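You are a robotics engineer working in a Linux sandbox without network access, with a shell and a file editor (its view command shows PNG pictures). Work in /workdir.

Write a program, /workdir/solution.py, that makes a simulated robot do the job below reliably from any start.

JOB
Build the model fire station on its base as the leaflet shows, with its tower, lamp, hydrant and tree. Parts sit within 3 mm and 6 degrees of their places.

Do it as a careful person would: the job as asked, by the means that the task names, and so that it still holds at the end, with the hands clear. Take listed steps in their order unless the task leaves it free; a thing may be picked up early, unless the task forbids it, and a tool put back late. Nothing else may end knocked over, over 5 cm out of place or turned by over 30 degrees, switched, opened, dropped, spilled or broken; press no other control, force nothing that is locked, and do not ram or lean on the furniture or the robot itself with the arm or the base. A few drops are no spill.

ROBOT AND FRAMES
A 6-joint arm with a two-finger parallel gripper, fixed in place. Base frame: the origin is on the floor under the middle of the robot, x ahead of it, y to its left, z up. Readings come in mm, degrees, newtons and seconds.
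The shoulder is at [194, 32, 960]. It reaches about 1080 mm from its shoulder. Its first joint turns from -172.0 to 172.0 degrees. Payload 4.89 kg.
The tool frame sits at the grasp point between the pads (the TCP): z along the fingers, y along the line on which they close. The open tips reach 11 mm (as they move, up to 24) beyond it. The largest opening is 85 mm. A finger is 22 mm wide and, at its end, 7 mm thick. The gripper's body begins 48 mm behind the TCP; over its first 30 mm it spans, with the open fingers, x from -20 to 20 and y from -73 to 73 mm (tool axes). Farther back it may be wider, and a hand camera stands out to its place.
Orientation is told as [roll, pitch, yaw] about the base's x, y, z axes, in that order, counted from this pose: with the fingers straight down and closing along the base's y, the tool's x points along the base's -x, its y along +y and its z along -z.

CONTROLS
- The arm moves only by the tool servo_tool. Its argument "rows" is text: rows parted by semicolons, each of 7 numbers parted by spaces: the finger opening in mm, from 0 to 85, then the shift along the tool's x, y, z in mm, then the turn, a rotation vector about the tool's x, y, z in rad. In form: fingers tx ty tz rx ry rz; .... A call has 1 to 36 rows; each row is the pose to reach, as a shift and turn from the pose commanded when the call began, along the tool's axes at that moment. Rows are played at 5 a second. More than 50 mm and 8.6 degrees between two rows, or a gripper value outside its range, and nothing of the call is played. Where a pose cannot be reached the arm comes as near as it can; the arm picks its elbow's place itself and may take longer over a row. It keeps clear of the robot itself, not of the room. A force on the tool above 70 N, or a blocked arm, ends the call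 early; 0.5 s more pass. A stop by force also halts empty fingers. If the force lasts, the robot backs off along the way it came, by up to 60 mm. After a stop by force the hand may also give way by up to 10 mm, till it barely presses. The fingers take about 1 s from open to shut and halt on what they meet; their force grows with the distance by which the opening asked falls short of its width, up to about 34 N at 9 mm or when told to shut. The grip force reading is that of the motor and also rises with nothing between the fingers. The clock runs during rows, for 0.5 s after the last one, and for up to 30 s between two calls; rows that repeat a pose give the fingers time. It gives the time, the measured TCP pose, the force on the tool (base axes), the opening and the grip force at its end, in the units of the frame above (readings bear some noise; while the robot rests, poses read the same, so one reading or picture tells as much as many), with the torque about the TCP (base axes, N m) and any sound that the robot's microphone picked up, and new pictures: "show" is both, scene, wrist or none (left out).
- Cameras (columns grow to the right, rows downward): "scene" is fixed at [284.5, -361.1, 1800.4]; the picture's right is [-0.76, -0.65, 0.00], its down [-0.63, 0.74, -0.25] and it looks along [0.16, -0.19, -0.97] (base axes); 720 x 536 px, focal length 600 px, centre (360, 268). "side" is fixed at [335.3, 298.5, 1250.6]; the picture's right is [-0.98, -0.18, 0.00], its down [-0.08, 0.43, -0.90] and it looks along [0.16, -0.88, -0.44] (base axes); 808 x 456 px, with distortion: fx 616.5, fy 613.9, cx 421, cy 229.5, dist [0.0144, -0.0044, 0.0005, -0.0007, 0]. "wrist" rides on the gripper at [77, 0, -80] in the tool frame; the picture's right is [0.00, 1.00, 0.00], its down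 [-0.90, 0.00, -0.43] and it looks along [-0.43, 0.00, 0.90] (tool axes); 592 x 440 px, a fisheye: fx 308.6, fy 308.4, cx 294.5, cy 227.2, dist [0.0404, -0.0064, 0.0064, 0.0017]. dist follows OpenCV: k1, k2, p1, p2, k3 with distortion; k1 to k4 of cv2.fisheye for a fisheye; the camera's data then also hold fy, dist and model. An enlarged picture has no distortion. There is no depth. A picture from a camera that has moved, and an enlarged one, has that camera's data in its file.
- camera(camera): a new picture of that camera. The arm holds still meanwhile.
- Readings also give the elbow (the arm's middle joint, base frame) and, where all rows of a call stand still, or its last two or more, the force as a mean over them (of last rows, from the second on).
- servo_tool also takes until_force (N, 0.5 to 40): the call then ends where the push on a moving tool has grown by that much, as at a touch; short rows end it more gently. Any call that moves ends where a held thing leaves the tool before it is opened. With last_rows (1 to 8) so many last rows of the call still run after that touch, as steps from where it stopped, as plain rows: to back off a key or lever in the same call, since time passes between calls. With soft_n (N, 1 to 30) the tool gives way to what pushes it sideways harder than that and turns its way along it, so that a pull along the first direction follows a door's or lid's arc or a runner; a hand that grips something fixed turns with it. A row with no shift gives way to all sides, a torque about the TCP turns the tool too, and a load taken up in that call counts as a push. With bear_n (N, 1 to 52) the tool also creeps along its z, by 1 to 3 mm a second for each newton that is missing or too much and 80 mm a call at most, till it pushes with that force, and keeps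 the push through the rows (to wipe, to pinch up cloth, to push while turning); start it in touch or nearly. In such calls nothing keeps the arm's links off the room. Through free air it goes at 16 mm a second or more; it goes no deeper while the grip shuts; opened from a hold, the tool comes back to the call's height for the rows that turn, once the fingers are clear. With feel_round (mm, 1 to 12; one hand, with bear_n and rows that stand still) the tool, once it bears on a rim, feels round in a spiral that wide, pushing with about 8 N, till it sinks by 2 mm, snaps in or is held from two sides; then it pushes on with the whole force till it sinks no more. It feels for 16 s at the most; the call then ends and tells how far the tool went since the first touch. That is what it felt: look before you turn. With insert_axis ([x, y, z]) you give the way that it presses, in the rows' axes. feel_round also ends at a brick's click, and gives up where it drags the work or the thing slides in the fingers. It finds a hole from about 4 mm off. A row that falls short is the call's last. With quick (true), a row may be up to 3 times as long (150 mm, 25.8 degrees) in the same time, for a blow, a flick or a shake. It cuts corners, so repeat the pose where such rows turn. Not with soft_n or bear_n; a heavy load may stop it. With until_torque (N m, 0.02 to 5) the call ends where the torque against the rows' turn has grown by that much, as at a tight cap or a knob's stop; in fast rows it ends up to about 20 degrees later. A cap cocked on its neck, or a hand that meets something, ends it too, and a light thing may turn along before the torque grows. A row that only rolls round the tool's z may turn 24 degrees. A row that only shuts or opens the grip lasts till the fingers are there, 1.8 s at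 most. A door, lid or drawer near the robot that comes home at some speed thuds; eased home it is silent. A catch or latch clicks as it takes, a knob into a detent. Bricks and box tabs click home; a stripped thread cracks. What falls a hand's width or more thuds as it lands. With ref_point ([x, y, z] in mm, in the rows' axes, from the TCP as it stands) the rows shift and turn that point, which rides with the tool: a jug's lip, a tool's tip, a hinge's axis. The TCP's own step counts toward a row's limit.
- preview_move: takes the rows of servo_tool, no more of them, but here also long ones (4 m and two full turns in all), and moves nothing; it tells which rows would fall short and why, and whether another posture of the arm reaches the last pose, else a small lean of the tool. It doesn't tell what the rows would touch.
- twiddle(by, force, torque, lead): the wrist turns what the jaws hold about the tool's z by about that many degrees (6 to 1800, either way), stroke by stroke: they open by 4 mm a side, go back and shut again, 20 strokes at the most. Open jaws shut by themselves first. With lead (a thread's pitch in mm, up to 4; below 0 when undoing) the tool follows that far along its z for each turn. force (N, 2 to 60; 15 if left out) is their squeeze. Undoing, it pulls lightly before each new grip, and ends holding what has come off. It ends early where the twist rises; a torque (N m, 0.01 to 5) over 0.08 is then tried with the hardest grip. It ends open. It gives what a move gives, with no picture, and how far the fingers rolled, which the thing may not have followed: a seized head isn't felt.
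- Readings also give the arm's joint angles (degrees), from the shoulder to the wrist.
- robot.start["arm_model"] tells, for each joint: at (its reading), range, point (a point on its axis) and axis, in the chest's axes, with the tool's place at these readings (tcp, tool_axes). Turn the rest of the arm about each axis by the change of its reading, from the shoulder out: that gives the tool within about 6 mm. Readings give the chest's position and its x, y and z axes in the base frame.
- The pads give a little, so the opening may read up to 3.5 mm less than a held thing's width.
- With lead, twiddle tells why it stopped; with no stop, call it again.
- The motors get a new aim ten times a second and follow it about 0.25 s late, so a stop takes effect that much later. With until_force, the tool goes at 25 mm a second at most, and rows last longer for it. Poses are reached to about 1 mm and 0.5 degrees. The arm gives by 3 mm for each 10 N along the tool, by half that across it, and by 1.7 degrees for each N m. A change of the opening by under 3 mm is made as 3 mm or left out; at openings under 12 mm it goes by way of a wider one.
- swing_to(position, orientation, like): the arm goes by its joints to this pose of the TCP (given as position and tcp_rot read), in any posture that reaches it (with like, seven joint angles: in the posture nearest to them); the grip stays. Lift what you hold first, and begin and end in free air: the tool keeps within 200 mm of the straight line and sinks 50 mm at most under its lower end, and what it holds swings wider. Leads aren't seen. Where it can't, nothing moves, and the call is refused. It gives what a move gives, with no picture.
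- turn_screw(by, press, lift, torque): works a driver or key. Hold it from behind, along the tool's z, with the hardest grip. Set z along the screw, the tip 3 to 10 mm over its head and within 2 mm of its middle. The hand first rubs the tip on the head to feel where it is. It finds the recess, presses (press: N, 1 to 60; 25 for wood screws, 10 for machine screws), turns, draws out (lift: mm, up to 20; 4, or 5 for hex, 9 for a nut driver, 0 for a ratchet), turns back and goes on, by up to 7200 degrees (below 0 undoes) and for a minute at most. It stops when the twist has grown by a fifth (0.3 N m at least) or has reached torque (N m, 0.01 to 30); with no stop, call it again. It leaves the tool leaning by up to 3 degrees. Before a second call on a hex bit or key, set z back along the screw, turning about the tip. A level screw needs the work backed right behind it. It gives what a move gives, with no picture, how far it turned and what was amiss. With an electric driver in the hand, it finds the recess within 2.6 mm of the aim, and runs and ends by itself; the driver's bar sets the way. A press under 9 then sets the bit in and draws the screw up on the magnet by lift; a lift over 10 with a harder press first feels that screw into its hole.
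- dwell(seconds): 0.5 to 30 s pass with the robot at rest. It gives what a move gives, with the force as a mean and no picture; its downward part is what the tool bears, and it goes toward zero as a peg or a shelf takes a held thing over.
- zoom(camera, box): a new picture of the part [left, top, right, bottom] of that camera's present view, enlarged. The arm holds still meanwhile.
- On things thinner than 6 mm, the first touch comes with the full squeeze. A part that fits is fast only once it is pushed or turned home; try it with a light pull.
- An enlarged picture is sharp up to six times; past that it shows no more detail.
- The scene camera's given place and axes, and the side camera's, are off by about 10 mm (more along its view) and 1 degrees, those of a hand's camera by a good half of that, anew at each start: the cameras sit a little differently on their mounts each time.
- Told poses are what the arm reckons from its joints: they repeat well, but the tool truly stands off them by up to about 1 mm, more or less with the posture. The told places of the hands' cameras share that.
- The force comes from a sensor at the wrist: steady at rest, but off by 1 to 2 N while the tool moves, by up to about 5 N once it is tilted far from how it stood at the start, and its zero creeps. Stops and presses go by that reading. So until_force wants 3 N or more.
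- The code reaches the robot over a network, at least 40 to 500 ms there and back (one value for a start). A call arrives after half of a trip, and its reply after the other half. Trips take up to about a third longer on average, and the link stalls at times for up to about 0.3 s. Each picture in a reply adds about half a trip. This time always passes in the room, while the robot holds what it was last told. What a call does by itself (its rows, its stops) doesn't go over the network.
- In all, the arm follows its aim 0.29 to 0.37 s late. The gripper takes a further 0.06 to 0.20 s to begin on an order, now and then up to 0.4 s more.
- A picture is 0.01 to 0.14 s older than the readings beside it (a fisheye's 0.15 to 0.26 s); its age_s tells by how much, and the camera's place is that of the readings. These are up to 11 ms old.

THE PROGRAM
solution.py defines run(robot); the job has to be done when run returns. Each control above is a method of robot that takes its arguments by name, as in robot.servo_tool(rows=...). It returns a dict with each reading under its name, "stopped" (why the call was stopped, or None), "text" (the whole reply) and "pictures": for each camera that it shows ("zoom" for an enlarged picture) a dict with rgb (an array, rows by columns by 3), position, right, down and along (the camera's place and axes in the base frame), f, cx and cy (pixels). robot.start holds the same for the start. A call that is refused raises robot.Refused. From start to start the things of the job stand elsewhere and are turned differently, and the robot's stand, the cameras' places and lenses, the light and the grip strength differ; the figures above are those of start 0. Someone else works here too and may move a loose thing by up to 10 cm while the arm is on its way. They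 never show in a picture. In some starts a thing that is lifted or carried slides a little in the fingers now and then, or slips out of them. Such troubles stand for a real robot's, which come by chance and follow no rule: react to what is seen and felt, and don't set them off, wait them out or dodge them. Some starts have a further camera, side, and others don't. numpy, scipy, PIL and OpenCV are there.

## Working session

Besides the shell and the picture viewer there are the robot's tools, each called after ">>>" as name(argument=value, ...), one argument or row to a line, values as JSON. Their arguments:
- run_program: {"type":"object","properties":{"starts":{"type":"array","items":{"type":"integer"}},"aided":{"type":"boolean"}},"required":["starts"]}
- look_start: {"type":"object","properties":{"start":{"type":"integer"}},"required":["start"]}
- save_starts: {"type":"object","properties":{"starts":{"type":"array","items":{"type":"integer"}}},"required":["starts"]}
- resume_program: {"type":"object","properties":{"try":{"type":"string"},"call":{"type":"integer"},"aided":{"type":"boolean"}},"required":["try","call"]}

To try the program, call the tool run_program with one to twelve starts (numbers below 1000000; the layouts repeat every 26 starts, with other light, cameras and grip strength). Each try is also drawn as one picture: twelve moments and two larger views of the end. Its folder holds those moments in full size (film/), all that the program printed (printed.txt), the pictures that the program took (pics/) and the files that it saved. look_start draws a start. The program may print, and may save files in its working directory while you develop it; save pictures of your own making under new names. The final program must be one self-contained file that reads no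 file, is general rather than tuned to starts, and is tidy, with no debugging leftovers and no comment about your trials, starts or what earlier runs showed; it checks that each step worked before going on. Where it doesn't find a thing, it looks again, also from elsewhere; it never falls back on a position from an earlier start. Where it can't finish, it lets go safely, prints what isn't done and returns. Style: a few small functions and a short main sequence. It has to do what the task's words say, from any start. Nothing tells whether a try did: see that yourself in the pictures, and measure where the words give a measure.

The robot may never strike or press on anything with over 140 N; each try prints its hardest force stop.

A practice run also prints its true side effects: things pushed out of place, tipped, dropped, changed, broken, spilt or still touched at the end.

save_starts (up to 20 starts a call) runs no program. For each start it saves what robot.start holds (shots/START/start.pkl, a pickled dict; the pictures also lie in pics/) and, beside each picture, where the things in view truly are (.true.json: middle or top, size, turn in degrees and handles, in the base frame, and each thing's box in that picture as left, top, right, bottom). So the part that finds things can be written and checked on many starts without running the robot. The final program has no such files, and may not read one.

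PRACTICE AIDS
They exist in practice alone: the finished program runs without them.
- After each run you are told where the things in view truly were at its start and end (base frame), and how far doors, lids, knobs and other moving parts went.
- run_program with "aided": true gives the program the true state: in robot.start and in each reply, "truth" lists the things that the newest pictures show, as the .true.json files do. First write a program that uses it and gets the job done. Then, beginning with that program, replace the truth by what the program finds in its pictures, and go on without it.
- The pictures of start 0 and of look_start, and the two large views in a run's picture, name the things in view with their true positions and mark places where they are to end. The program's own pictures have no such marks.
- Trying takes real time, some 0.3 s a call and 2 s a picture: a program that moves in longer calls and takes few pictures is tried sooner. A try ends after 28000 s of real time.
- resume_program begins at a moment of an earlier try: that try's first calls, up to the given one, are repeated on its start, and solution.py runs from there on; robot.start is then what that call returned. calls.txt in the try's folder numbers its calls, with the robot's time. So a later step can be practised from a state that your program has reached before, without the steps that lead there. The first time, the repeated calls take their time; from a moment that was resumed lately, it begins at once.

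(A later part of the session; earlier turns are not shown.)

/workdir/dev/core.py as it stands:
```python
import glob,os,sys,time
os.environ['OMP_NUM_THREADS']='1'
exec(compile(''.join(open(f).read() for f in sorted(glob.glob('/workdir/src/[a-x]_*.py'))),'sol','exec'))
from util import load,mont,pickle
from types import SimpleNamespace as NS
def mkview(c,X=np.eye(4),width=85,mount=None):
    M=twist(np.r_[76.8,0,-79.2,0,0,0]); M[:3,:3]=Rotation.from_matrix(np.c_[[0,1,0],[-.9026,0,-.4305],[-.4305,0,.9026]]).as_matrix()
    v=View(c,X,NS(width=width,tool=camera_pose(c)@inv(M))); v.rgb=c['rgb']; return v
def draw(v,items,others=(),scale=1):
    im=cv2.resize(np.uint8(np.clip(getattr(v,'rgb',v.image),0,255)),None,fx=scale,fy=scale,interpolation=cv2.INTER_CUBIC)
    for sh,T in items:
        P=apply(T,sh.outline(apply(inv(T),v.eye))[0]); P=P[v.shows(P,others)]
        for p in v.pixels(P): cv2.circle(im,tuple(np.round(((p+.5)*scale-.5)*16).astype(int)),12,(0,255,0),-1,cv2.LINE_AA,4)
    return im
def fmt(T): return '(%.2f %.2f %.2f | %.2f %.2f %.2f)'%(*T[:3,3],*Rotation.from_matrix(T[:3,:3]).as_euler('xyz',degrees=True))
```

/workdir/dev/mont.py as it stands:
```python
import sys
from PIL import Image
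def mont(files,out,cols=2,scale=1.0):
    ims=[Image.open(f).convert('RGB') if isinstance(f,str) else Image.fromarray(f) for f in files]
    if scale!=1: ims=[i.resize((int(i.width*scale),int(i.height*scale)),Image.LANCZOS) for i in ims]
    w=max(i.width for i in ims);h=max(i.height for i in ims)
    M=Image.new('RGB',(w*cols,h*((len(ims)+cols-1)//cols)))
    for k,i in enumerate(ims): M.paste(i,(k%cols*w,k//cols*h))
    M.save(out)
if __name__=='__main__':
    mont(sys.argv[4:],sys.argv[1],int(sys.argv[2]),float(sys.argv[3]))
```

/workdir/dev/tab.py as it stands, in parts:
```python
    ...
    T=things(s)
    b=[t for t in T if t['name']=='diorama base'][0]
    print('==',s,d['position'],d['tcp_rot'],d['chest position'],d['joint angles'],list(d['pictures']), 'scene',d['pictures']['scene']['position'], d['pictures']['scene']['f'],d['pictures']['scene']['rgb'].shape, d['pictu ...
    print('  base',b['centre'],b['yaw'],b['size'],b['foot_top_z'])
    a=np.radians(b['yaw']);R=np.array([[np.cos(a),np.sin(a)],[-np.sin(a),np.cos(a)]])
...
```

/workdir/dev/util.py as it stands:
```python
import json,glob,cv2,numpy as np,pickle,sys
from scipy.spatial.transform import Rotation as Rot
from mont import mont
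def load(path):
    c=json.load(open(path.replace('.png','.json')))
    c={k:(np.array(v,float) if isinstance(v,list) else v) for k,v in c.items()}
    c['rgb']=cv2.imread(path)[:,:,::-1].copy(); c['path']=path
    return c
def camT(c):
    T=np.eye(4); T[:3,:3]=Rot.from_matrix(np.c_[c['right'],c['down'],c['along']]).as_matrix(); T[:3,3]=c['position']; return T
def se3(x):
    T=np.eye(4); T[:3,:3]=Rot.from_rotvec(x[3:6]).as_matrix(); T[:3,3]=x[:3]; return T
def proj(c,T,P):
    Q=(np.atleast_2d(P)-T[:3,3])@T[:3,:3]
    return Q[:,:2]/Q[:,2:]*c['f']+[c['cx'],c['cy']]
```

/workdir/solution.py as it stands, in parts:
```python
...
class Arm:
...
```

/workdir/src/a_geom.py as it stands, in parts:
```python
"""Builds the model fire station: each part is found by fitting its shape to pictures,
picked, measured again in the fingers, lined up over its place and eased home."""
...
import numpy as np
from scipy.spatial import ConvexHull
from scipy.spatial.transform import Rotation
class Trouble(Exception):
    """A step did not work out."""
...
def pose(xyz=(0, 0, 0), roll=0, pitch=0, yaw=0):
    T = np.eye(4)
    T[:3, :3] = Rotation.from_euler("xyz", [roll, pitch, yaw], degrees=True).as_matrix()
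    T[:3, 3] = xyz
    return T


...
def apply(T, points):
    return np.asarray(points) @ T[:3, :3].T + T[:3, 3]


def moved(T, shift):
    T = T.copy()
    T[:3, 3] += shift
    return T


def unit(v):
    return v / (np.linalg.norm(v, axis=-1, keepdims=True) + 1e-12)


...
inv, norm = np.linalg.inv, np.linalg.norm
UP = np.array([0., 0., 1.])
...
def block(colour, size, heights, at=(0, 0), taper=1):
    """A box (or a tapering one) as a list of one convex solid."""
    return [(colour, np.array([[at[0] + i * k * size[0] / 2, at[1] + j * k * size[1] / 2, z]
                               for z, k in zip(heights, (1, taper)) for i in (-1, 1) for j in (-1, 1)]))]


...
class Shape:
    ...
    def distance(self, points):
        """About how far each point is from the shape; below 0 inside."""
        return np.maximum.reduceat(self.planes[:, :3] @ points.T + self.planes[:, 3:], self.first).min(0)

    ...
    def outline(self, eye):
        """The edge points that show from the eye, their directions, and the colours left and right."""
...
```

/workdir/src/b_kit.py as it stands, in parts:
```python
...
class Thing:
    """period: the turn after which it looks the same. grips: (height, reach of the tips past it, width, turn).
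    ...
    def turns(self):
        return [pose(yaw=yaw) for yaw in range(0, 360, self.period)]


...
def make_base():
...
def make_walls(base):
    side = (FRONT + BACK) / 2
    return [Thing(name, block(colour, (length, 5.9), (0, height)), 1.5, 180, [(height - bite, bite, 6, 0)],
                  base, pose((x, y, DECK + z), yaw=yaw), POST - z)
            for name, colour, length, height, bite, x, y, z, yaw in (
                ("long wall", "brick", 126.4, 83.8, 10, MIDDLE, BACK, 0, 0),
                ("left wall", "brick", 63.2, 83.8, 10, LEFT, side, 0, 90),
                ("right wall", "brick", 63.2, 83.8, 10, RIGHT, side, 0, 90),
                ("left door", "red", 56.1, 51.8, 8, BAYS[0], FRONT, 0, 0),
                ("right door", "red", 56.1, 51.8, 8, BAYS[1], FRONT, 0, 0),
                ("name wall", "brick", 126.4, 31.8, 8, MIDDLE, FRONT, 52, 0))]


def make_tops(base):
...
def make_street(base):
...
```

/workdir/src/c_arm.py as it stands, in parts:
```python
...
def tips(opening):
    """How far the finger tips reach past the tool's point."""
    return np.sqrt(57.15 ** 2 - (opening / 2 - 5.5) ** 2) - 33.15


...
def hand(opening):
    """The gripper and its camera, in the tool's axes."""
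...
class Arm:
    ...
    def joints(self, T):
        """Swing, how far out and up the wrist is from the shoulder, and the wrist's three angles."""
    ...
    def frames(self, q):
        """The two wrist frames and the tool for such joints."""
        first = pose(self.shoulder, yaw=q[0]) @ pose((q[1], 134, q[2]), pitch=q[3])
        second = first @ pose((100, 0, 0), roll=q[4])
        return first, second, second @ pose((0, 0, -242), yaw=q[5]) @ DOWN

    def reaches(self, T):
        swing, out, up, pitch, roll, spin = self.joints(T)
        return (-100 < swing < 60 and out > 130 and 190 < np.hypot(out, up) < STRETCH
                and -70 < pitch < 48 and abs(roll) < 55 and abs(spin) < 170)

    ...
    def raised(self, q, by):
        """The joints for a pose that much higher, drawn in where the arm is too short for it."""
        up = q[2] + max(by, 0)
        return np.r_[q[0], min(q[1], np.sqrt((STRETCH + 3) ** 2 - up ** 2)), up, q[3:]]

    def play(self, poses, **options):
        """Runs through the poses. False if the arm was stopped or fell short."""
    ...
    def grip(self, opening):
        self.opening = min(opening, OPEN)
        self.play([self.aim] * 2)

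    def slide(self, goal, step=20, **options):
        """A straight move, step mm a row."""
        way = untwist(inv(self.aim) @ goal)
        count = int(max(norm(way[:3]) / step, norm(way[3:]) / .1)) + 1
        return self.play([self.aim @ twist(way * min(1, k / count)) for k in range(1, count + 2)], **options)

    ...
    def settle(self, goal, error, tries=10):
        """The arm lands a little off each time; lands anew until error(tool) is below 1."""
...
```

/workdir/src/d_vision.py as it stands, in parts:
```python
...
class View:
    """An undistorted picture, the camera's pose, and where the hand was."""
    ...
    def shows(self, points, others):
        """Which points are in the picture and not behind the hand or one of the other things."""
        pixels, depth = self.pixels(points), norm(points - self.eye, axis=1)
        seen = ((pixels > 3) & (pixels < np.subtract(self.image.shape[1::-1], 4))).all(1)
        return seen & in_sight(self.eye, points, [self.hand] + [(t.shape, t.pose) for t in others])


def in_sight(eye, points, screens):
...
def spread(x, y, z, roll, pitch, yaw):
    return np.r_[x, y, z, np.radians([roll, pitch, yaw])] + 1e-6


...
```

```bash
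cd /workdir; cat > src/f_bench.py <<'E'


# ---------------------------------------------------------------- the bench: what stands where

SIGHT = unit(np.array([-.3, 0, .95]))   # a line of sight of the hand's camera that is clear of the fingers
HEADROOM = 125                          # above the board: higher than any loose part
FLAT = spread(3, 3, .3, .05, .05, 2)


class Bench:
    def __init__(self, robot):
        self.robot, self.arm, self.correction = robot, Arm(robot), np.eye(4)
        self.board = Thing("board", block("dark", BOARD[:2], (-BOARD[2], 0)), 4., 180)
        self.base, self.fixtures = make_base(), []
        self.parts = make_walls(self.base) + make_tops(self.base) + make_street(self.base)

    def things(self, *but):
        return [t for t in (self.base, *self.parts, *self.fixtures) if t.pose is not None and t not in but]

    def put(self, thing, T):
        """Notes a thing's pose; what is built onto it goes along."""
        for part in self.parts:
            if part.built and part.on is thing:
                self.put(part, T @ inv(thing.pose) @ part.pose)
        thing.pose = T

    def ground(self, points, margin=0):
        """The height of the board or the table under the points."""
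        over = (abs(apply(inv(self.board.pose), points)[..., :2]) < np.divide(BOARD[:2], 2) + margin).all(-1)
        return self.board.pose[2, 3] - BOARD[2] * ~over

    def cloud(self, things):
        return cKDTree(np.vstack([apply(t.pose, np.vstack([t.shape.skin, t.shape.edges[0][::2]])) for t in things]))

    def gap(self, T, opening, cloud):
        """The room between a cloud of points and the hand and wrist."""
        shape, links = hand(opening), self.arm.links(T)
        local = apply(inv(T), cloud.data)
        near = local[((local > shape.low - 20) & (local < shape.high + 20)).all(1)]
        return min(shape.distance(near).min(initial=20), cloud.query(links)[0].min() - 60,
                   (links[:, 2] - self.ground(links)).min() - 60)

    def travel(self, goal, load=()):
        tops = [t.corners()[:, 2].max() + 20 for t in self.things(*self.fixtures)]
        self.arm.travel(goal, max([self.board.pose[2, 3] + HEADROOM] + tops), load)

    def look(self, points, margin=15):
        """An enlarged picture from the hand's camera that holds the points."""
        lens, local = self.arm.lens, apply(inv(self.arm.tool @ self.arm.mount @ self.correction), points)
        angle = np.arctan2(norm(local[:, :2], axis=1), local[:, 2])[:, None]
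        pixels = unit(local[:, :2]) * angle * (1 + lens["dist"][0] * angle ** 2) * lens["f"] + (lens["cx"], lens["cy"])
        full, margin = np.array(lens["rgb"].shape[1::-1]), margin * lens["f"] / norm(local, axis=1).min()
        low, high = np.clip(pixels.min(0) - margin, 0, full), np.clip(pixels.max(0) + margin, 0, full)
        size = int(np.clip(max(high - low), 100, full[1]))
        left, top = (int(v) for v in np.clip((low + high - size) / 2, 0, full - size))
        reply = self.robot.zoom(camera="wrist", box=[left, top, left + size, top + size])
        return View(reply["pictures"]["zoom"], self.correction, self.arm)

    def vantage(self, points, distance, screens, taken=(), slant=25):
        """A free pose of the tool from which the points show well, and from another side than in the views taken."""
        arm, middle, choices = self.arm, points.mean(0), []
        swing = arm.joints(pose(middle) @ DOWN)[0]
        for yaw, pitch, roll, extra in itertools.product(range(-165, 180, 30), (-40, -20, 0, 20, 45),
                                                         (0, -30, 30), (0, 50)):
            T = pose((0, 0, 0), roll, pitch, swing + yaw) @ DOWN
            sight = apply(T, SIGHT)
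            eye = middle - (distance + extra) * sight
            T = moved(T, eye - apply(T, arm.mount[:3, 3]))
            if arm.reaches(T) and apply(T, hand(OPEN).corners)[:, 2].min() > self.board.pose[2, 3] + HEADROOM:
                cost = (norm(arm.joints(T)[3:] - arm.joints(arm.aim)[3:]) / 150 + extra / 100
                        + abs(np.degrees(np.arccos(-sight[2])) - slant) / 25
                        + sum(4 * np.exp(-norm(unit(middle - view.eye) - sight) ** 2 / .25) for view in taken))
                choices.append((cost, eye, T))
        best, cloud = (np.inf, None), self.cloud(self.things())
        for cost, eye, T in sorted(choices, key=lambda choice: choice[0]):
            if cost < best[0] and self.gap(T, OPEN, cloud) > 15:
                best = min(best, (cost + 5 * np.mean(~in_sight(eye, points, [(t.shape, t.pose) for t in screens])), T),
                           key=lambda choice: choice[0])
        if best[1] is None:
            raise Trouble("there is no place to look from")
        return best[1]

    def inspect(self, thing, taken=(), distance=220):
        points = apply(thing.pose, thing.shape.skin[::len(thing.shape.skin) // 100])
        self.travel(self.vantage(points, distance, self.things(thing), taken))
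        return self.look(thing.corners())

    def overview(self):
        """Pictures of the whole board from high above."""
        views = []
        for x in (300, 100, -100, -300):
            patch = apply(self.board.pose, [(x + i, j - 15, 0) for i in (-230, 230) for j in (-230, 230)])
            self.travel(self.vantage(patch, 370, [], slant=5))
            views.append(self.look(patch, 0))
            self.robot.camera(camera="scene")  # DEV
        return views

    def calibrate(self, views):
        """Measures the base from all round, and with it how the camera sits on the hand."""
        base, near = self.base, []
        for _ in range(5):
            near.append(self.inspect(base, near, 270))
        told = near[0].pose
        base.pose, share = fit(base.shape, base.pose, near + views, self.things(base), spread(8, 8, 8, .1, .1, 4), 16,
                               camera_doubt=spread(5, 5, 5, .7, .7, .7))
        self.correction = self.correction @ inv(told) @ near[0].pose
        log("calibrated", fmt(self.correction), "base", fmt(base.pose), "%.2f" % share)  # DEV
        self.board.pose[2, 3] = base.pose[2, 3]

    def locate(self, part):
        views = [self.inspect(part)]
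        views.append(self.inspect(part, views))
        part.pose, share = fit(part.shape, part.pose, views, self.things(part),
                               spread(1, 1, 1, 5, 5, 2 * (part.period > ROUND)), 4, part.pose)
        log("located", part.name, fmt(part.pose), "%.2f" % share, off(part))  # DEV
        return views
E
cat > src/g_work.py <<'E'


# ---------------------------------------------------------------- picking and placing

class Grasp:
    """hold is the tool's pose in the part's axes, frame that of the point between the pads."""

    def __init__(self, grip, tilt, spot):
        height, bite, self.width, turn = grip
        aside, past = [(0, bite), (0, 4), (5, 5.5), (7.5, 3.5)][abs(spot)]
        self.frame = pose((0, 0, height), yaw=turn)
        self.hold = self.frame @ pose(pitch=tilt) @ DOWN @ pose((aside * np.sign(spot), 0, past - tips(self.width)))
        self.cost = abs(tilt) / 8 + abs(spot)
        self.loose = max(self.width + 10, 16)


def awkwardness(bench, cloud, T, grasp, openings):
    """How tight it is for the hand at T, and the opening that suits best."""
    if not (bench.arm.reaches(T) and bench.arm.reaches(moved(T, 40 * UP))):
        return np.inf, None
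    best = np.inf, None
    for rank, opening in enumerate(openings):
        corners = apply(T, np.vstack([hand(opening).corners, hand(grasp.width).corners]))
        if 1.5 * rank < best[0] and (corners[:, 2] - bench.ground(corners, 2)).min() > .7:
            gap = min(bench.gap(moved(T, rise * UP), opening, cloud) for rise in (0, 20, 50))
            if gap > 1.2:
                best = min(best, (1.5 * rank + max(0, 5 - gap), opening), key=lambda choice: choice[0])
    return best


def plan(bench, part, start, goal):
    """The best grasp that suits the part at both poses, with the poses turned to suit it, and the opening."""
    cloud, own = bench.cloud(bench.things(part)), cKDTree(part.shape.skin)
    grasps = [Grasp(*args) for args in itertools.product(
        part.grips, (0, 12, -12, 22, -22, 30, -30, 38, -38, 45, -45, 54, -54), range(-3, 4))]
    best = np.inf, None
    for grasp in sorted(grasps, key=lambda g: g.cost):
        if grasp.cost >= best[0] or hand(grasp.loose).distance(apply(inv(grasp.hold), own.data)).min() < 1.2:
            continue
        openings = [min(grasp.width + extra, OPEN) for extra in (24, 13, 8)]
        starts, goals = ([T @ turn for turn in part.turns()] for T in (start, goal))
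        picks = [awkwardness(bench, cloud, T @ grasp.hold, grasp, openings) for T in starts]
        if min(cost for cost, _ in picks) + grasp.cost < best[0]:
            places = [awkwardness(bench, cloud, T @ grasp.hold, grasp, [grasp.loose])[0] for T in goals]
            for i, j in itertools.product(range(len(starts)), repeat=2):
                spins = [bench.arm.joints(T @ grasp.hold)[5] for T in (starts[i], goals[j])]
                cost = grasp.cost + picks[i][0] + places[j] + norm(spins) / 400 + .6 * (i != j and part.period == 180)
                if cost < best[0]:
                    best = cost, (grasp, starts[i], goals[j], picks[i][1])
    log("plan", part.name, "cost %.1f" % best[0], best[1] and (fmt(best[1][0].hold), best[1][3]))  # DEV
    return best[1]


def pick(bench, part, grasp, opening, views):
    arm = bench.arm
    arm.opening = opening
    T = part.pose @ grasp.hold
    lowest = apply(T, hand(opening).corners)[:, 2].min()
    rise = max(bench.board.pose[2, 3] + HEADROOM, part.corners()[:, 2].max() + 30) - lowest
    bench.travel(arm.frames(arm.raised(arm.joints(T), rise))[2])
    view = bench.look(part.corners())
    part.pose, share = fit(part.shape, part.pose, [view], bench.things(part), spread(1, 1, .1, .1, .1, .3), 2)
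    log("hover", fmt(part.pose), "%.2f" % share)  # DEV
    T = part.pose @ grasp.hold
    arm.slide(moved(T, UP * (part.corners()[:, 2].max() + 10 - lowest)))
    if not arm.slide(T, 4, until_force=6):
        raise Trouble("the fingers met something on the way to the " + part.name)
    arm.grip(0)
    arm.play([arm.aim], show="wrist")
    view = bench.look(part.corners())
    was = part.pose  # DEV
    part.pose, share = fit(part.shape, part.pose, [view], bench.things(part), spread(1, 1, .3, .7, .7, 1), 3,
                           part.pose @ grasp.frame)
    log("gripped", arm.width, arm.force, fmt(inv(was) @ part.pose), "%.2f" % share, "hold", fmt(inv(grasp.frame) @ grasp.hold @ inv(arm.tool) @ part.pose @ grasp.frame))  # DEV
    shot(view, [part], bench)  # DEV
    grasp.hold, part.pose = inv(part.pose) @ arm.tool, None
    arm.slide(moved(arm.aim, 20 * UP), 5)


def place(bench, part, grasp, seat):
    arm, support = bench.arm, part.on
    bench.travel(moved(support.pose @ seat @ grasp.hold, (part.depth + 20) * UP), [apply(inv(grasp.hold), part.shape.corners)])
    part.pose = arm.tool @ inv(grasp.hold)
    view = bench.look(part.corners())
    was = part.pose  # DEV
    loose, share = fit(part.shape, part.pose, [view], [], spread(3, .3, 3, .3, 5, .3), 8, part.pose @ grasp.frame)
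    log("loose", arm.width, fmt(inv(was) @ loose), "%.2f" % share, off(part))  # DEV
    part.pose, share = fit(part.shape, part.pose, [view], [], spread(.3, .3, .1, .2, .2, .3), 1, part.pose @ grasp.frame)
    log("tight", fmt(inv(was) @ part.pose), "%.2f" % share)  # DEV
    shot(view, [part], bench)  # DEV
    grasp.hold = inv(part.pose) @ arm.tool
    view = bench.look(support.corners())
    T, share = fit(support.shape, support.pose, [view], bench.things(support), spread(1, 1, .1, .02, .02, .3), 2.5)
    log("support", fmt(inv(support.pose @ seat) @ T @ seat), "%.2f" % share)  # DEV
    bench.put(support, T)
    shot(view, [part, support], bench)  # DEV
    goal = support.pose @ seat
    foot = part.shape.corners[part.shape.corners[:, 2] == 0]

    def error(tool):
        return norm((apply(tool @ inv(grasp.hold), foot) - apply(goal, foot))[:, :2], axis=1).max() / .35

    def height():
        return (inv(goal) @ arm.tool @ inv(grasp.hold))[2, 3]

    def lower(to, step, force):
        done = arm.slide(moved(arm.aim, (to - height()) * UP), step, until_force=force, show="wrist")
        log("  lower", to, done, fmt(inv(goal) @ arm.tool @ inv(grasp.hold)), arm.force, last())  # DEV
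        return done

    for attempt in range(5):
        arm.settle(moved(goal @ grasp.hold, (part.depth + 3) * UP), error)
        log("  settled", fmt(inv(goal) @ arm.tool @ inv(grasp.hold)), arm.force)  # DEV
        if lower(part.depth - 3.5, 1, 3.5):
            break
    else:
        raise Trouble("does not go in")
    if part.depth > 10:
        lower(4, 5, 10)
    for force in (5, 8, 8):
        lower(-5, .8, force)
    arm.grip(grasp.loose)
    part.pose, part.built = goal, True
    arm.slide(moved(arm.aim, 40 * UP), 8)


def build(bench, part):
    views = bench.locate(part)
    grasp, part.pose, goal, opening = plan(bench, part, part.pose, part.on.pose @ part.seat)
    pick(bench, part, grasp, opening, views)
    place(bench, part, grasp, inv(part.on.pose) @ goal)
    bench.arm.opening = OPEN
E
cat > dev/hooks.py <<'E'


# DEV hooks
STATE = {"truth": {}, "reply": None, "n": 0}
NAMES = {"base": "diorama base", "long wall": "long brick wall", "left wall": "short brick wall", "right wall": "short brick wall", "left door": "red bay door", "right door": "red bay door", "name wall": "name wall", "roof": "station roof", "tower": "hose tower", "belfry": "belfry", "spire": "green spire", "tree": "model tree", "hydrant": "hydrant", "lamp": "street lamp", "board": "black work board"}
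def fmt(T): return '(%.2f %.2f %.2f | %.2f %.2f %.2f)' % (*T[:3, 3], *Rotation.from_matrix(T[:3, :3]).as_euler('xyz', degrees=True))
def log(*a): print("[%d %.0f]" % (STATE["n"], STATE.get("clock", 0)), *a)
def last():
    r = STATE["reply"]
    return [r["stopped"]] + [l for l in r["text"].split("\n") if "sound" in l or "heard" in l or "click" in l]
def off(part):
    c = [np.array(t["centre"]) - part.middle() for t in STATE.get("now", []) if t["name"] == NAMES[part.name]]
    t = [t for t in STATE.get("now", []) if t["name"] == NAMES[part.name]]
    if not c: return ""
    i = np.argmin(norm(c, axis=1))
    return "TRUE-est %s tilt %s" % (c[i].round(1), t[i]["tilt"])
def shot(view, things, bench):
    im = np.uint8(np.clip(view.image, 0, 255))
    for t in things:
        P = apply(t.pose, t.shape.outline(apply(inv(t.pose), view.eye))[0]); P = P[view.shows(P, bench.things(t))]
        for p in view.pixels(P): cv2.circle(im, tuple(int(v) for v in np.round(p * 16)), 12, (0, 255, 0), -1, cv2.LINE_AA, 4)
    cv2.imwrite("s%04d_%s.jpg" % (STATE["n"], things[-1].name.replace(" ", "")), im[:, :, ::-1])
class Spy:
    def __init__(s, robot):
        s.r, s.start, s.Refused = robot, robot.start, robot.Refused; s.note(robot.start)
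    def note(s, r):
        STATE["reply"] = r; STATE["clock"] = r.get("clock", STATE.get("clock"))
        if r.get("truth"):
            STATE["now"] = r["truth"]
            for t in r["truth"]: STATE["truth"][t["name"], tuple(t["centre"])] = t
        import json
        with open("replies.txt", "a") as f: f.write(json.dumps({"n": STATE["n"], **{k: v for k, v in r.items() if k != "pictures"}}, default=lambda a: np.asarray(a).tolist()) + "\n")
        return r
    def __getattr__(s, name):
        def call(**k):
            STATE["n"] += 1
            return s.note(getattr(s.r, name)(**k))
        return call
def seed(things):
    pool = list(STATE["truth"].values())
    for p in things:
        t = [t for t in pool if t["name"] == NAMES[p.name]][0]; pool.remove(t)
        p.pose = pose((*t["centre"][:2], t["foot_top_z"][0] + 8 * (p.name == "board") + 4 * (t["tilt"] > 5)), yaw=t["yaw"])
E
cat > src/y_main.py <<'E'


def run(robot):
    robot = Spy(robot)
    bench = Bench(robot)
    seed([bench.board, bench.base])
    leaflet = Thing("leaflet", [("dull", np.array([(x, y, z) for x in (-310, 310) for y, z in ((200, -8), (395, 262), (395, -8))]))], 6.)
    leaflet.pose = bench.board.pose
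    bench.fixtures.append(leaflet)
    views = bench.overview()
    seed(bench.parts)
    for wall in bench.parts[:6]:
        holder = Thing("holder", block("tan", (36, 6), (0, 11), (0, 6.5)) + block("tan", (36, 6), (0, 11), (0, -6.5)), 2.)
        holder.pose = wall.pose
        bench.fixtures.append(holder)
    bench.calibrate(views)
    for part in bench.parts:
        build(bench, part)
    bench.inspect(bench.base, distance=330)
E
sed -i 's/from scipy.spatial import ConvexHull/from scipy.spatial import ConvexHull, cKDTree/' src/a_geom.py
cat > mk.sh <<'E'
#!/bin/bash
cd /workdir
if [ "$1" = final ]; then cat src/[a-z]_*.py | grep -v '# DEV$' > solution.py; else cat src/[a-z]_*.py dev/hooks.py > solution.py; fi
python3 -m py_compile solution.py && wc -l solution.py
E
chmod +x mk.sh; ./mk.sh
```

```text
807 solution.py
```

>>> run_program(
  starts=[1],
  aided=true,
)

```text
start 1: the program crashed; ended at 407 s after 210 calls; force stops 0; side effects: station roof is still touched; picture: runs/013_start1/film.png
truly, at the start (base frame, mm): diorama base middle [547.0, -497.0, 803.0], turned -90.0 degrees; long brick wall middle [619.0, -252.0, 790.0], turned -90.0 degrees; short brick wall middle [544.0, -297.0, 790.0], turned -90.0 degrees; short brick wall middle [544.0, -197.0, 790.0], turned -90.0 degrees; red bay door middle [467.0, -297.0, 774.0], turned -90.0 degrees; red bay door middle [467.0, -197.0, 774.0], turned -90.0 degrees; name wall middle [394.0, -432.0, 764.0], turned -90.0 degrees; station roof middle [644.0, -822.0, 761.0], turned 118.0 degrees; hose tower middle [328.0, -530.0, 803.0], turned -176.0 degrees; belfry middle [342.0, -825.0, 767.0], turned -22.0 degrees; green spire middle [454.0, -688.0, 765.0], turned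 -132.0 degrees; street lamp middle [364.0, -277.0, 782.0], turned 146.0 degrees; hydrant middle [306.0, -596.0, 749.0], turned 58.0 degrees; model tree middle [364.0, -643.0, 783.0], turned 55.0 degrees; black work board middle [489.0, -497.0, 749.0], turned -90.0 degrees; leaflet middle [796.0, -455.0, 873.0], turned -92.0 degrees
truly, at the end (base frame, mm): diorama base middle [547.0, -497.0, 803.0], turned -90.0 degrees; long brick wall middle [610.0, -462.0, 810.0], turned -90.0 degrees; short brick wall middle [570.0, -392.0, 810.0], turned 0.0 degrees; short brick wall middle [571.0, -532.0, 810.0], turned 0.0 degrees; red bay door middle [532.0, -427.0, 794.0], turned -90.0 degrees; red bay door middle [533.0, -497.0, 794.0], turned -90.0 degrees; name wall middle [532.0, -462.0, 836.0], turned -90.0 degrees; station roof middle [570.0, -461.0, 869.0], turned -90.0 degrees; hose tower middle [328.0, -530.0, 803.0], turned -176.0 degrees; belfry middle [342.0, -825.0, 767.0], turned -22.0 degrees; green spire middle [454.0, -688.0, 765.0], turned -132.0 degrees; street lamp middle [364.0, -277.0, 782.0], turned 146.0 degrees; hydrant middle [306.0, -596.0, 749.0], turned 58.0 degrees; model tree middle [364.0, -643.0, 783.0], turned 55.0 degrees; black work board middle [489.0, -497.0, 749.0], turned -90.0 degrees; leaflet middle [796.0, -455.0, 873.0], turned -92.0 degrees
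.42 | 2.62 -0.12 -61.69) 0.73
[182 355] gripped 28.1 [-0.3 -0.3  0.3] (0.02 -1.66 0.16 | -1.56 -0.07 -0.04) 0.85 hold (0.28 -1.25 0.96 | -1.88 -0.17 0.11)
[185 363] loose 28.1 (-0.01 0.06 -0.02 | -0.15 0.15 -0.06) 0.87 TRUE-est [-0.9  1.1 -1.7] tilt 1
[185 363] tight (0.03 0.06 0.01 | -0.08 0.07 -0.05) 0.87
[186 363] support (-0.45 -0.15 0.04 | 0.00 0.00 0.05) 0.96
[190 371]   settled (-0.18 0.34 8.57 | 0.01 0.13 -0.02) [ 0.8  0.2 -1.6]
[191 373]   lower 2.5 False (-0.69 0.46 6.62 | 0.09 -0.01 -0.01) [ 1.1 -0.5  0. ] ["stopped in row 5: the force on the tool changed by as much as was asked; the commanded pose now lies on the row's line, as far along as the tool got"]
[198 385]   settled (-0.05 0.08 9.14 | -0.28 0.03 0.07) [ 1.1 -0.1 -1.6]
[199 387]   lower 2.5 False (-0.52 -0.02 7.17 | -0.29 0.02 0.07) [ 1.   0.  -1.6] ["stopped in row 6: the force on the tool changed by as much as was asked; the commanded pose now lies on the row's line, as far along as the tool got"]
[201 391]   settled (0.05 0.24 8.67 | -0.06 0.18 -0.02) [ 1.4 -0.4 -1.8]
[202 393]   lower 2.5 False (-0.68 0.25 6.76 | 0.02 0.13 0.04) [ 1.4 -1.1 -0.8] ["stopped in row 6: the force on the tool changed by as much as was asked; the commanded pose now lies on the row's line, as far along as the tool got"]
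[206 400]   settled (0.34 0.07 9.06 | -0.06 -0.03 0.00) [ 1.1 -0.2 -1.6]
[207 401]   lower 2.5 False (0.75 0.05 7.61 | 0.07 -0.32 0.00) [0.7 0.  0.2] ["stopped in row 5: the force on the tool changed by as much as was asked; the commanded pose now lies on the row's line, as far along as the tool got"]
[209 405]   settled (0.17 0.23 8.96 | -0.05 0.24 0.03) [ 1.2 -0.4 -1.8]
[210 407]   lower 2.5 False (-0.56 0.40 6.49 | 0.02 0.11 0.06) [ 1.2 -1.1 -0.3] ["stopped in row 6: the force on the tool changed by as much as was asked; the commanded pose now lies on the row's line, as far along as the tool got"]
Traceback (most recent call last):
  File "solution.py", line 763, in run
    build(bench, part)
    ~~~~~^^^^^^^^^^^^^
  File "solution.py", line 744, in build
    place(bench, part, grasp, inv(part.on.pose) @ goal)
    ~~~~~^^^^^^^^^^^^^^^^^^^^^^^^^^^^^^^^^^^^^^^^^^^^^^
  File "solution.py", line 730, in place
    raise Trouble("does not go in")
<run_path>.Trouble: does not go in
```

```bash
cd /workdir; cut -c1-190 runs/013_start1/printed.txt | sed 's/"stopped in row \([0-9]*\).*/row \1/' | head -90; python3 dev/mont.py dev/v.png 6 0.45 $(ls runs/013_start1/s0*.jpg | sed -n '1,6p;10,12p;16,21p')
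```

```text
[22 37] calibrated (-2.10 3.56 -1.49 | 0.05 0.48 -0.29) base (547.13 -496.59 748.11 | 0.03 0.01 -89.93) 0.81
[26 48] located long wall (618.96 -251.85 747.33 | -0.14 0.14 -89.93) 0.98 TRUE-est [-0.1 -0.   0.8] tilt 0
[26 48] plan long wall cost 0.2 ('(-0.00 0.00 87.75 | 180.00 0.00 180.00)', 30)
[28 55] hover (618.82 -251.37 747.34 | -0.12 0.13 -89.93) 0.92
[33 62] gripped 6.0 [ 0.4 -0.7  0. ] (0.15 -0.05 0.04 | -0.06 -0.01 0.18) 1.00 hold (0.05 -0.43 -0.17 | -0.09 -0.16 -0.04)
[36 68] loose 6.0 (-1.17 -0.49 0.47 | -0.39 1.06 0.01) 1.00 TRUE-est [ 0.6 -0.   0.7] tilt 0
[36 68] tight (0.09 -0.03 0.00 | -0.08 0.02 0.01) 0.94
[37 68] support (0.37 -0.42 -0.15 | 0.01 0.02 -0.02) 0.93
[40 75]   settled (-0.24 0.21 87.53 | 0.06 -0.07 -0.05) [ 0.2 -0.1 -0.3]
[41 77]   lower 81.0 True (-0.09 -0.03 81.20 | 0.06 -0.05 -0.07) [ 0.2  0.1 -0.4] [None]
[42 82]   lower 4 True (-0.40 -0.25 3.93 | 0.07 -0.06 -0.06) [-0.2  0.  -0.2] [None]
[43 84]   lower -5 False (-0.02 -0.24 0.18 | 0.06 0.04 -0.05) [ 0.4 -0.3  0.3] [row 10
[44 86]   lower -5 False (-0.05 0.05 0.10 | 0.03 -0.05 -0.06) [0.2 0.1 0.1] [row 7
[45 89]   lower -5 False (0.07 0.19 0.06 | 0.04 -0.09 -0.06) [-0.2  0.   0.7] [row 7
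[51 99] located left wall (543.97 -296.72 747.61 | 0.05 -0.03 -89.95) 0.99 TRUE-est [ 0.1 -0.3  0.5] tilt 0
[51 99] plan left wall cost 0.2 ('(-0.00 0.00 87.75 | 180.00 0.00 180.00)', 30)
[53 104] hover (543.82 -296.93 747.62 | 0.01 -0.04 -89.97) 1.00
[58 111] gripped 6.0 [ 0.  -0.1 -0.2] (-0.36 -0.16 -0.02 | 0.12 -0.29 -0.12) 1.00 hold (-0.56 -0.53 -0.32 | 0.09 -0.49 -0.23)
[61 118] loose 6.0 (0.04 -0.06 1.40 | -0.08 -0.41 -0.00) 1.00 TRUE-est [ 0.6 -0.   0.9] tilt 0
[61 118] tight (-0.02 -0.05 0.00 | -0.08 -0.01 0.01) 0.99
[62 118] support (0.28 -0.39 -0.10 | 0.01 0.00 0.04) 0.90
[64 122]   settled (0.02 0.22 87.74 | -0.12 -0.26 0.02) [ 0.5 -0.8 -0.3]
[65 125]   lower 81.0 True (-0.03 0.05 80.72 | -0.14 -0.25 0.01) [ 0.1 -0.3 -0.1] [None]
[66 129]   lower 4 True (0.05 -0.82 4.54 | -0.11 -0.26 0.02) [0.2 0.1 0.1] [None]
[67 132]   lower -5 False (0.08 -0.42 0.40 | -0.08 -0.31 0.03) [0.1 0.  0.7] [row 8
[68 134]   lower -5 False (-0.45 -0.64 0.78 | -0.27 0.01 0.05) [ 0.4 -0.4  1. ] [row 7
[69 136]   lower -5 False (-0.55 -0.82 0.78 | -0.26 0.01 0.05) [ 0.4 -0.3  0.6] [row 7
[75 146] located right wall (543.96 -196.56 747.47 | -0.04 0.08 -90.00) 0.96 TRUE-est [ 0.  -0.4  0.6] tilt 0
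[75 146] plan right wall cost 0.2 ('(-0.00 0.00 87.75 | 180.00 0.00 180.00)', 30)
[77 153] hover (543.60 -196.32 747.48 | -0.01 0.06 -89.97) 0.99
[82 160] gripped 6.0 [0.7 0.1 0.1] (0.70 -0.08 0.02 | -0.19 -0.35 -0.19) 1.00 hold (0.04 -0.56 -1.09 | -0.14 -0.32 -0.42)
[85 167] loose 6.0 (0.34 0.18 1.04 | 0.06 -1.38 0.06) 0.93 TRUE-est [0.1 1.1 1.1] tilt 0
[85 167] tight (0.01 0.19 0.00 | 0.05 -0.01 0.06) 0.94
[86 167] support (0.14 0.87 0.06 | -0.00 0.00 -0.02) 0.81
[89 173]   settled (0.42 0.16 87.59 | 0.27 -0.16 0.12) [ 0.5  0.2 -0.2]
[90 176]   lower 81.0 True (0.13 0.51 81.09 | 0.28 -0.17 0.12) [ 0.6 -0.3 -0.1] [None]
[91 180]   lower 4 True (-0.09 -0.05 3.16 | 0.25 -0.14 0.11) [ 0.6  0.3 -0.3] [None]
[92 183]   lower -5 False (-0.07 0.02 0.21 | 0.25 -0.25 0.10) [0.3 0.4 0.4] [row 10
[93 185]   lower -5 False (-0.06 0.01 0.16 | 0.25 -0.29 0.09) [0.1 0.3 0.5] [row 7
[94 187]   lower -5 False (-0.09 0.01 0.14 | 0.25 -0.28 0.09) [0.6 0.1 0.4] [row 7
[100 198] located left door (466.83 -296.85 747.66 | -0.30 -0.15 -90.06) 0.99 TRUE-est [ 0.  -0.2  0.4] tilt 0
[100 198] plan left door cost 1.4 ('(-0.00 0.00 59.75 | 180.00 0.00 180.00)', 30)
[102 204] hover (466.48 -296.73 747.67 | -0.25 -0.14 -90.06) 1.00
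[107 212] gripped 6.0 [ 0.5  0.  -0.4] (-0.08 -0.32 0.07 | 0.21 0.38 -0.47) 0.99 hold (0.66 -0.47 0.06 | 0.31 0.42 -0.12)
[110 217] loose 6.0 (0.08 -0.05 -0.16 | -0.06 0.20 -0.03) 0.96 TRUE-est [ 0.3 -0.3 -0. ] tilt 0
[110 217] tight (0.09 -0.03 0.01 | -0.04 0.01 -0.01) 0.96
[111 217] support (0.68 0.01 0.00 | 0.00 0.01 -0.04) 0.93
[113 222]   settled (-0.27 0.07 87.84 | 0.03 0.05 -0.01) [ 0.3  0.3 -0.4]
[114 224]   lower 81.0 True (-0.10 0.20 81.02 | 0.04 0.06 -0.00) [ 0.4 -0.5 -0.4] [None]
[115 229]   lower 4 True (0.35 0.18 3.41 | 0.06 0.07 -0.01) [ 0.1 -0.2 -0.3] [None]
[116 231]   lower -5 False (0.37 0.06 0.86 | 0.05 0.10 -0.02) [0.2 0.2 0.2] [row 8
[117 233]   lower -5 False (0.48 0.05 0.87 | 0.04 0.10 -0.01) [ 0.6 -0.3  0.1] [row 6
[118 235]   lower -5 False (0.45 0.05 0.85 | 0.04 0.11 -0.01) [ 0.3 -0.2  0.4] [row 6
[124 246] located right door (466.91 -196.42 747.41 | -0.02 0.36 -89.51) 0.98 TRUE-est [ 0.1 -0.4  0.7] tilt 0
[124 246] plan right door cost 1.4 ('(-0.00 0.00 59.75 | 180.00 0.00 180.00)', 30)
[126 249] hover (466.74 -196.53 747.42 | 0.02 0.37 -89.76) 1.00
[131 257] gripped 6.0 [ 0.2  0.  -0.2] (0.26 -0.12 0.06 | -0.38 -0.05 -0.07) 1.00 hold (0.40 -0.56 -0.10 | -0.38 0.06 -0.31)
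[134 263] loose 6.0 (-0.33 0.06 1.55 | 0.12 -0.17 -0.06) 0.99 TRUE-est [0.9 0.1 0.7] tilt 0
[134 263] tight (0.11 0.08 0.01 | 0.08 0.01 -0.04) 0.98
[135 263] support (-0.59 0.16 0.09 | -0.00 0.01 0.05) 0.83
[139 271]   settled (0.04 -0.29 87.14 | -0.08 -0.03 -0.16) [ 0.3  0.1 -0.7]
[140 274]   lower 81.0 True (-0.10 -0.25 81.21 | -0.11 -0.01 -0.16) [ 0.1 -0.2  0. ] [None]
[141 278]   lower 4 True (0.29 -0.37 3.82 | -0.10 -0.02 -0.15) [ 0.3  0.  -0.3] [None]
[142 281]   lower -5 False (0.19 -0.41 0.67 | -0.10 0.03 -0.18) [ 0.5 -0.1  0.6] [row 10
[143 283]   lower -5 False (0.29 -0.39 0.61 | -0.09 0.07 -0.19) [ 0.8 -0.1  0.7] [row 7
[144 285]   lower -5 False (0.36 -0.39 0.55 | -0.09 0.04 -0.18) [ 0.5 -0.2  0.5] [row 7
[150 295] located name wall (394.46 -431.48 747.83 | 0.52 -0.43 -89.98) 0.95 TRUE-est [-0.3 -0.6  0.3] tilt 0
[150 295] plan name wall cost 0.1 ('(-0.00 0.00 39.75 | 180.00 0.00 180.00)', 30)
[152 299] hover (394.29 -431.58 747.83 | 0.51 -0.42 -89.85) 0.96
[157 306] gripped 6.0 [ 0.6 -0.4 -0.2] (0.06 -0.46 0.03 | 0.07 0.10 0.03) 0.96 hold (0.36 -0.54 0.27 | -0.05 0.45 -0.20)
[160 312] loose 6.0 (-0.36 -0.10 1.07 | -0.12 0.24 0.12) 0.98 TRUE-est [ 0.4 -0.5  0.7] tilt 1
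[160 312] tight (-0.10 -0.01 0.00 | -0.03 0.02 0.09) 0.90
[161 312] support (0.16 -0.10 -0.01 | 0.00 0.01 -0.03) 0.87
[164 318]   settled (-0.10 -0.21 35.36 | 0.21 0.15 0.09) [ 0.4 -0.2 -0.5]
[165 320]   lower 29.0 True (0.06 -0.14 29.29 | 0.22 0.13 0.07) [ 0.3 -0.3  0.3] [None]
[166 323]   lower 4 True (0.06 -0.16 3.97 | 0.22 0.14 0.07) [ 0.1 -0.3  0. ] [None]
[167 325]   lower -5 False (0.63 -0.01 0.81 | 0.22 -0.33 0.03) [0.5 0.1 0.2] [row 9
[168 328]   lower -5 False (0.43 -0.11 0.81 | -0.00 -0.04 -0.01) [0.  0.4 1.1] [row 7
[169 330]   lower -5 False (0.68 -0.00 0.71 | -0.01 -0.25 0.02) [ 0.2 -0.1  0.5] [row 7
[175 341] located roof (643.25 -820.57 749.23 | -2.70 0.09 118.28) 0.62 TRUE-est [ 1.3 -1.2 -1.4] tilt 0
[175 341] plan roof cost 4.1 ('(-7.31 0.00 36.59 | 180.00 22.00 180.00)', 50)
[177 347] hover (642.93 -820.70 749.42 | 2.62 -0.12 -61.69) 0.73
[182 355] gripped 28.1 [-0.3 -0.3  0.3] (0.02 -1.66 0.16 | -1.56 -0.07 -0.04) 0.85 hold (0.28 -1.25 0.96 | -1.88 -0.17 0.11)
[185 363] loose 28.1 (-0.01 0.06 -0.02 | -0.15 0.15 -0.06) 0.87 TRUE-est [-0.9  1.1 -1.7] tilt 1
[185 363] tight (0.03 0.06 0.01 | -0.08 0.07 -0.05) 0.87
[186 363] support (-0.45 -0.15 0.04 | 0.00 0.00 0.05) 0.96
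[190 371]   settled (-0.18 0.34 8.57 | 0.01 0.13 -0.02) [ 0.8  0.2 -1.6]
[191 373]   lower 2.5 False (-0.69 0.46 6.62 | 0.09 -0.01 -0.01) [ 1.1 -0.5  0. ] [row 5
[198 385]   settled (-0.05 0.08 9.14 | -0.28 0.03 0.07) [ 1.1 -0.1 -1.6]
[199 387]   lower 2.5 False (-0.52 -0.02 7.17 | -0.29 0.02 0.07) [ 1.   0.  -1.6] [row 6
```

View /workdir/dev/v.png

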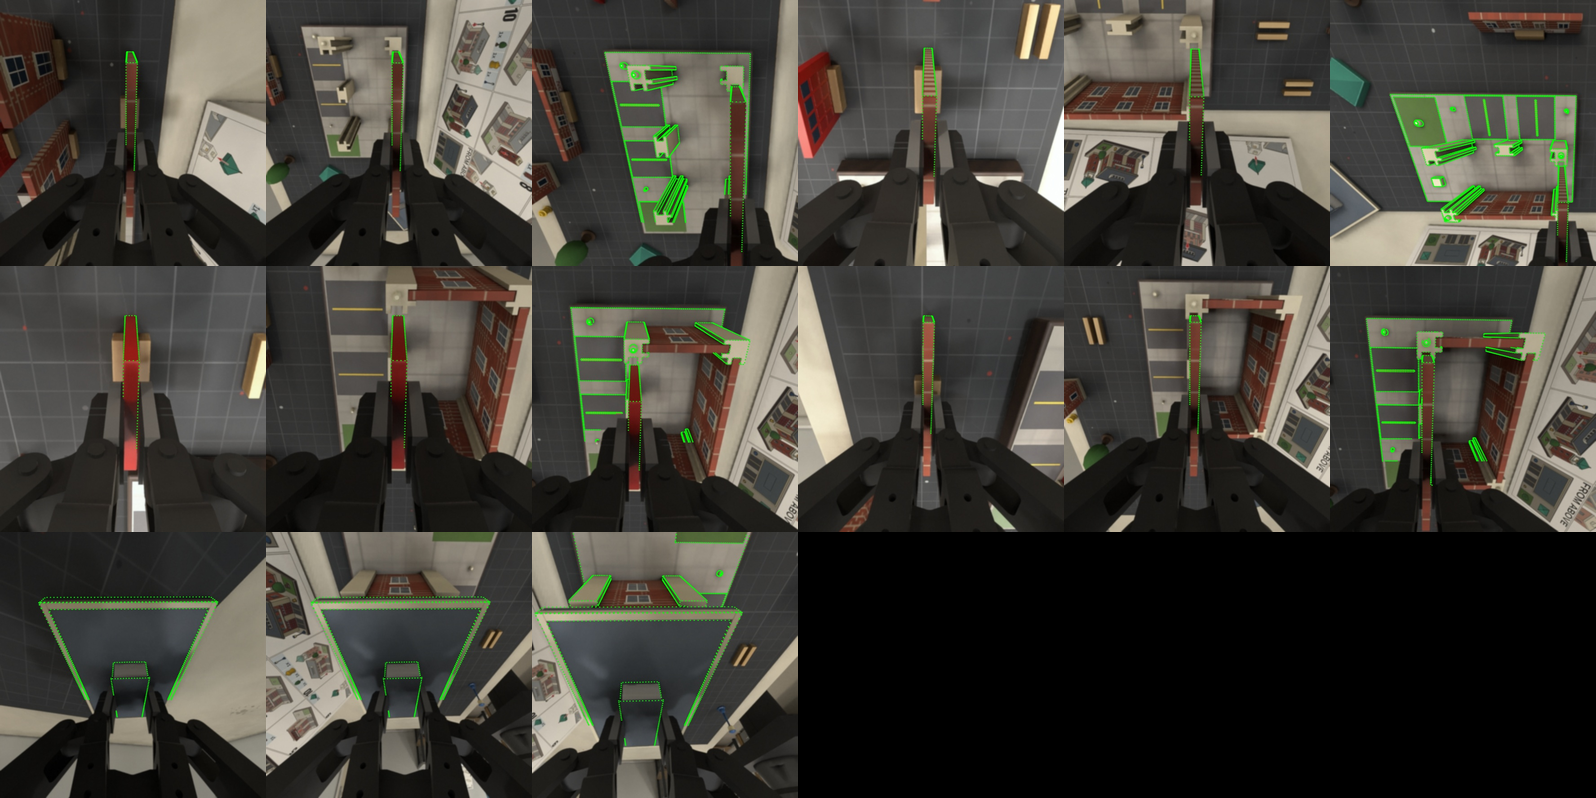

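```bash
cd /workdir; ls runs/013_start1/pics/ | grep zoom.png | tail -7; cd dev; python3 - <<'E'
from core import *
S3=pickle.load(open('../runs/010_start1/s3.pkl','rb'))
fs=sorted(glob.glob('../runs/013_start1/pics/*zoom.png'))[-6:]
g=lambda a:np.uint8(255*(a/255.)**.6)
mont([g(load(f)['rgb']) for f in fs[:5]]+[g(c['rgb']) for c in S3[5:9]],'v.png',3,.9)
E
```

```text
191_zoom.png
204_zoom.png
207_zoom.png
209_zoom.png
214_zoom.png
218_zoom.png
219_zoom.png
```

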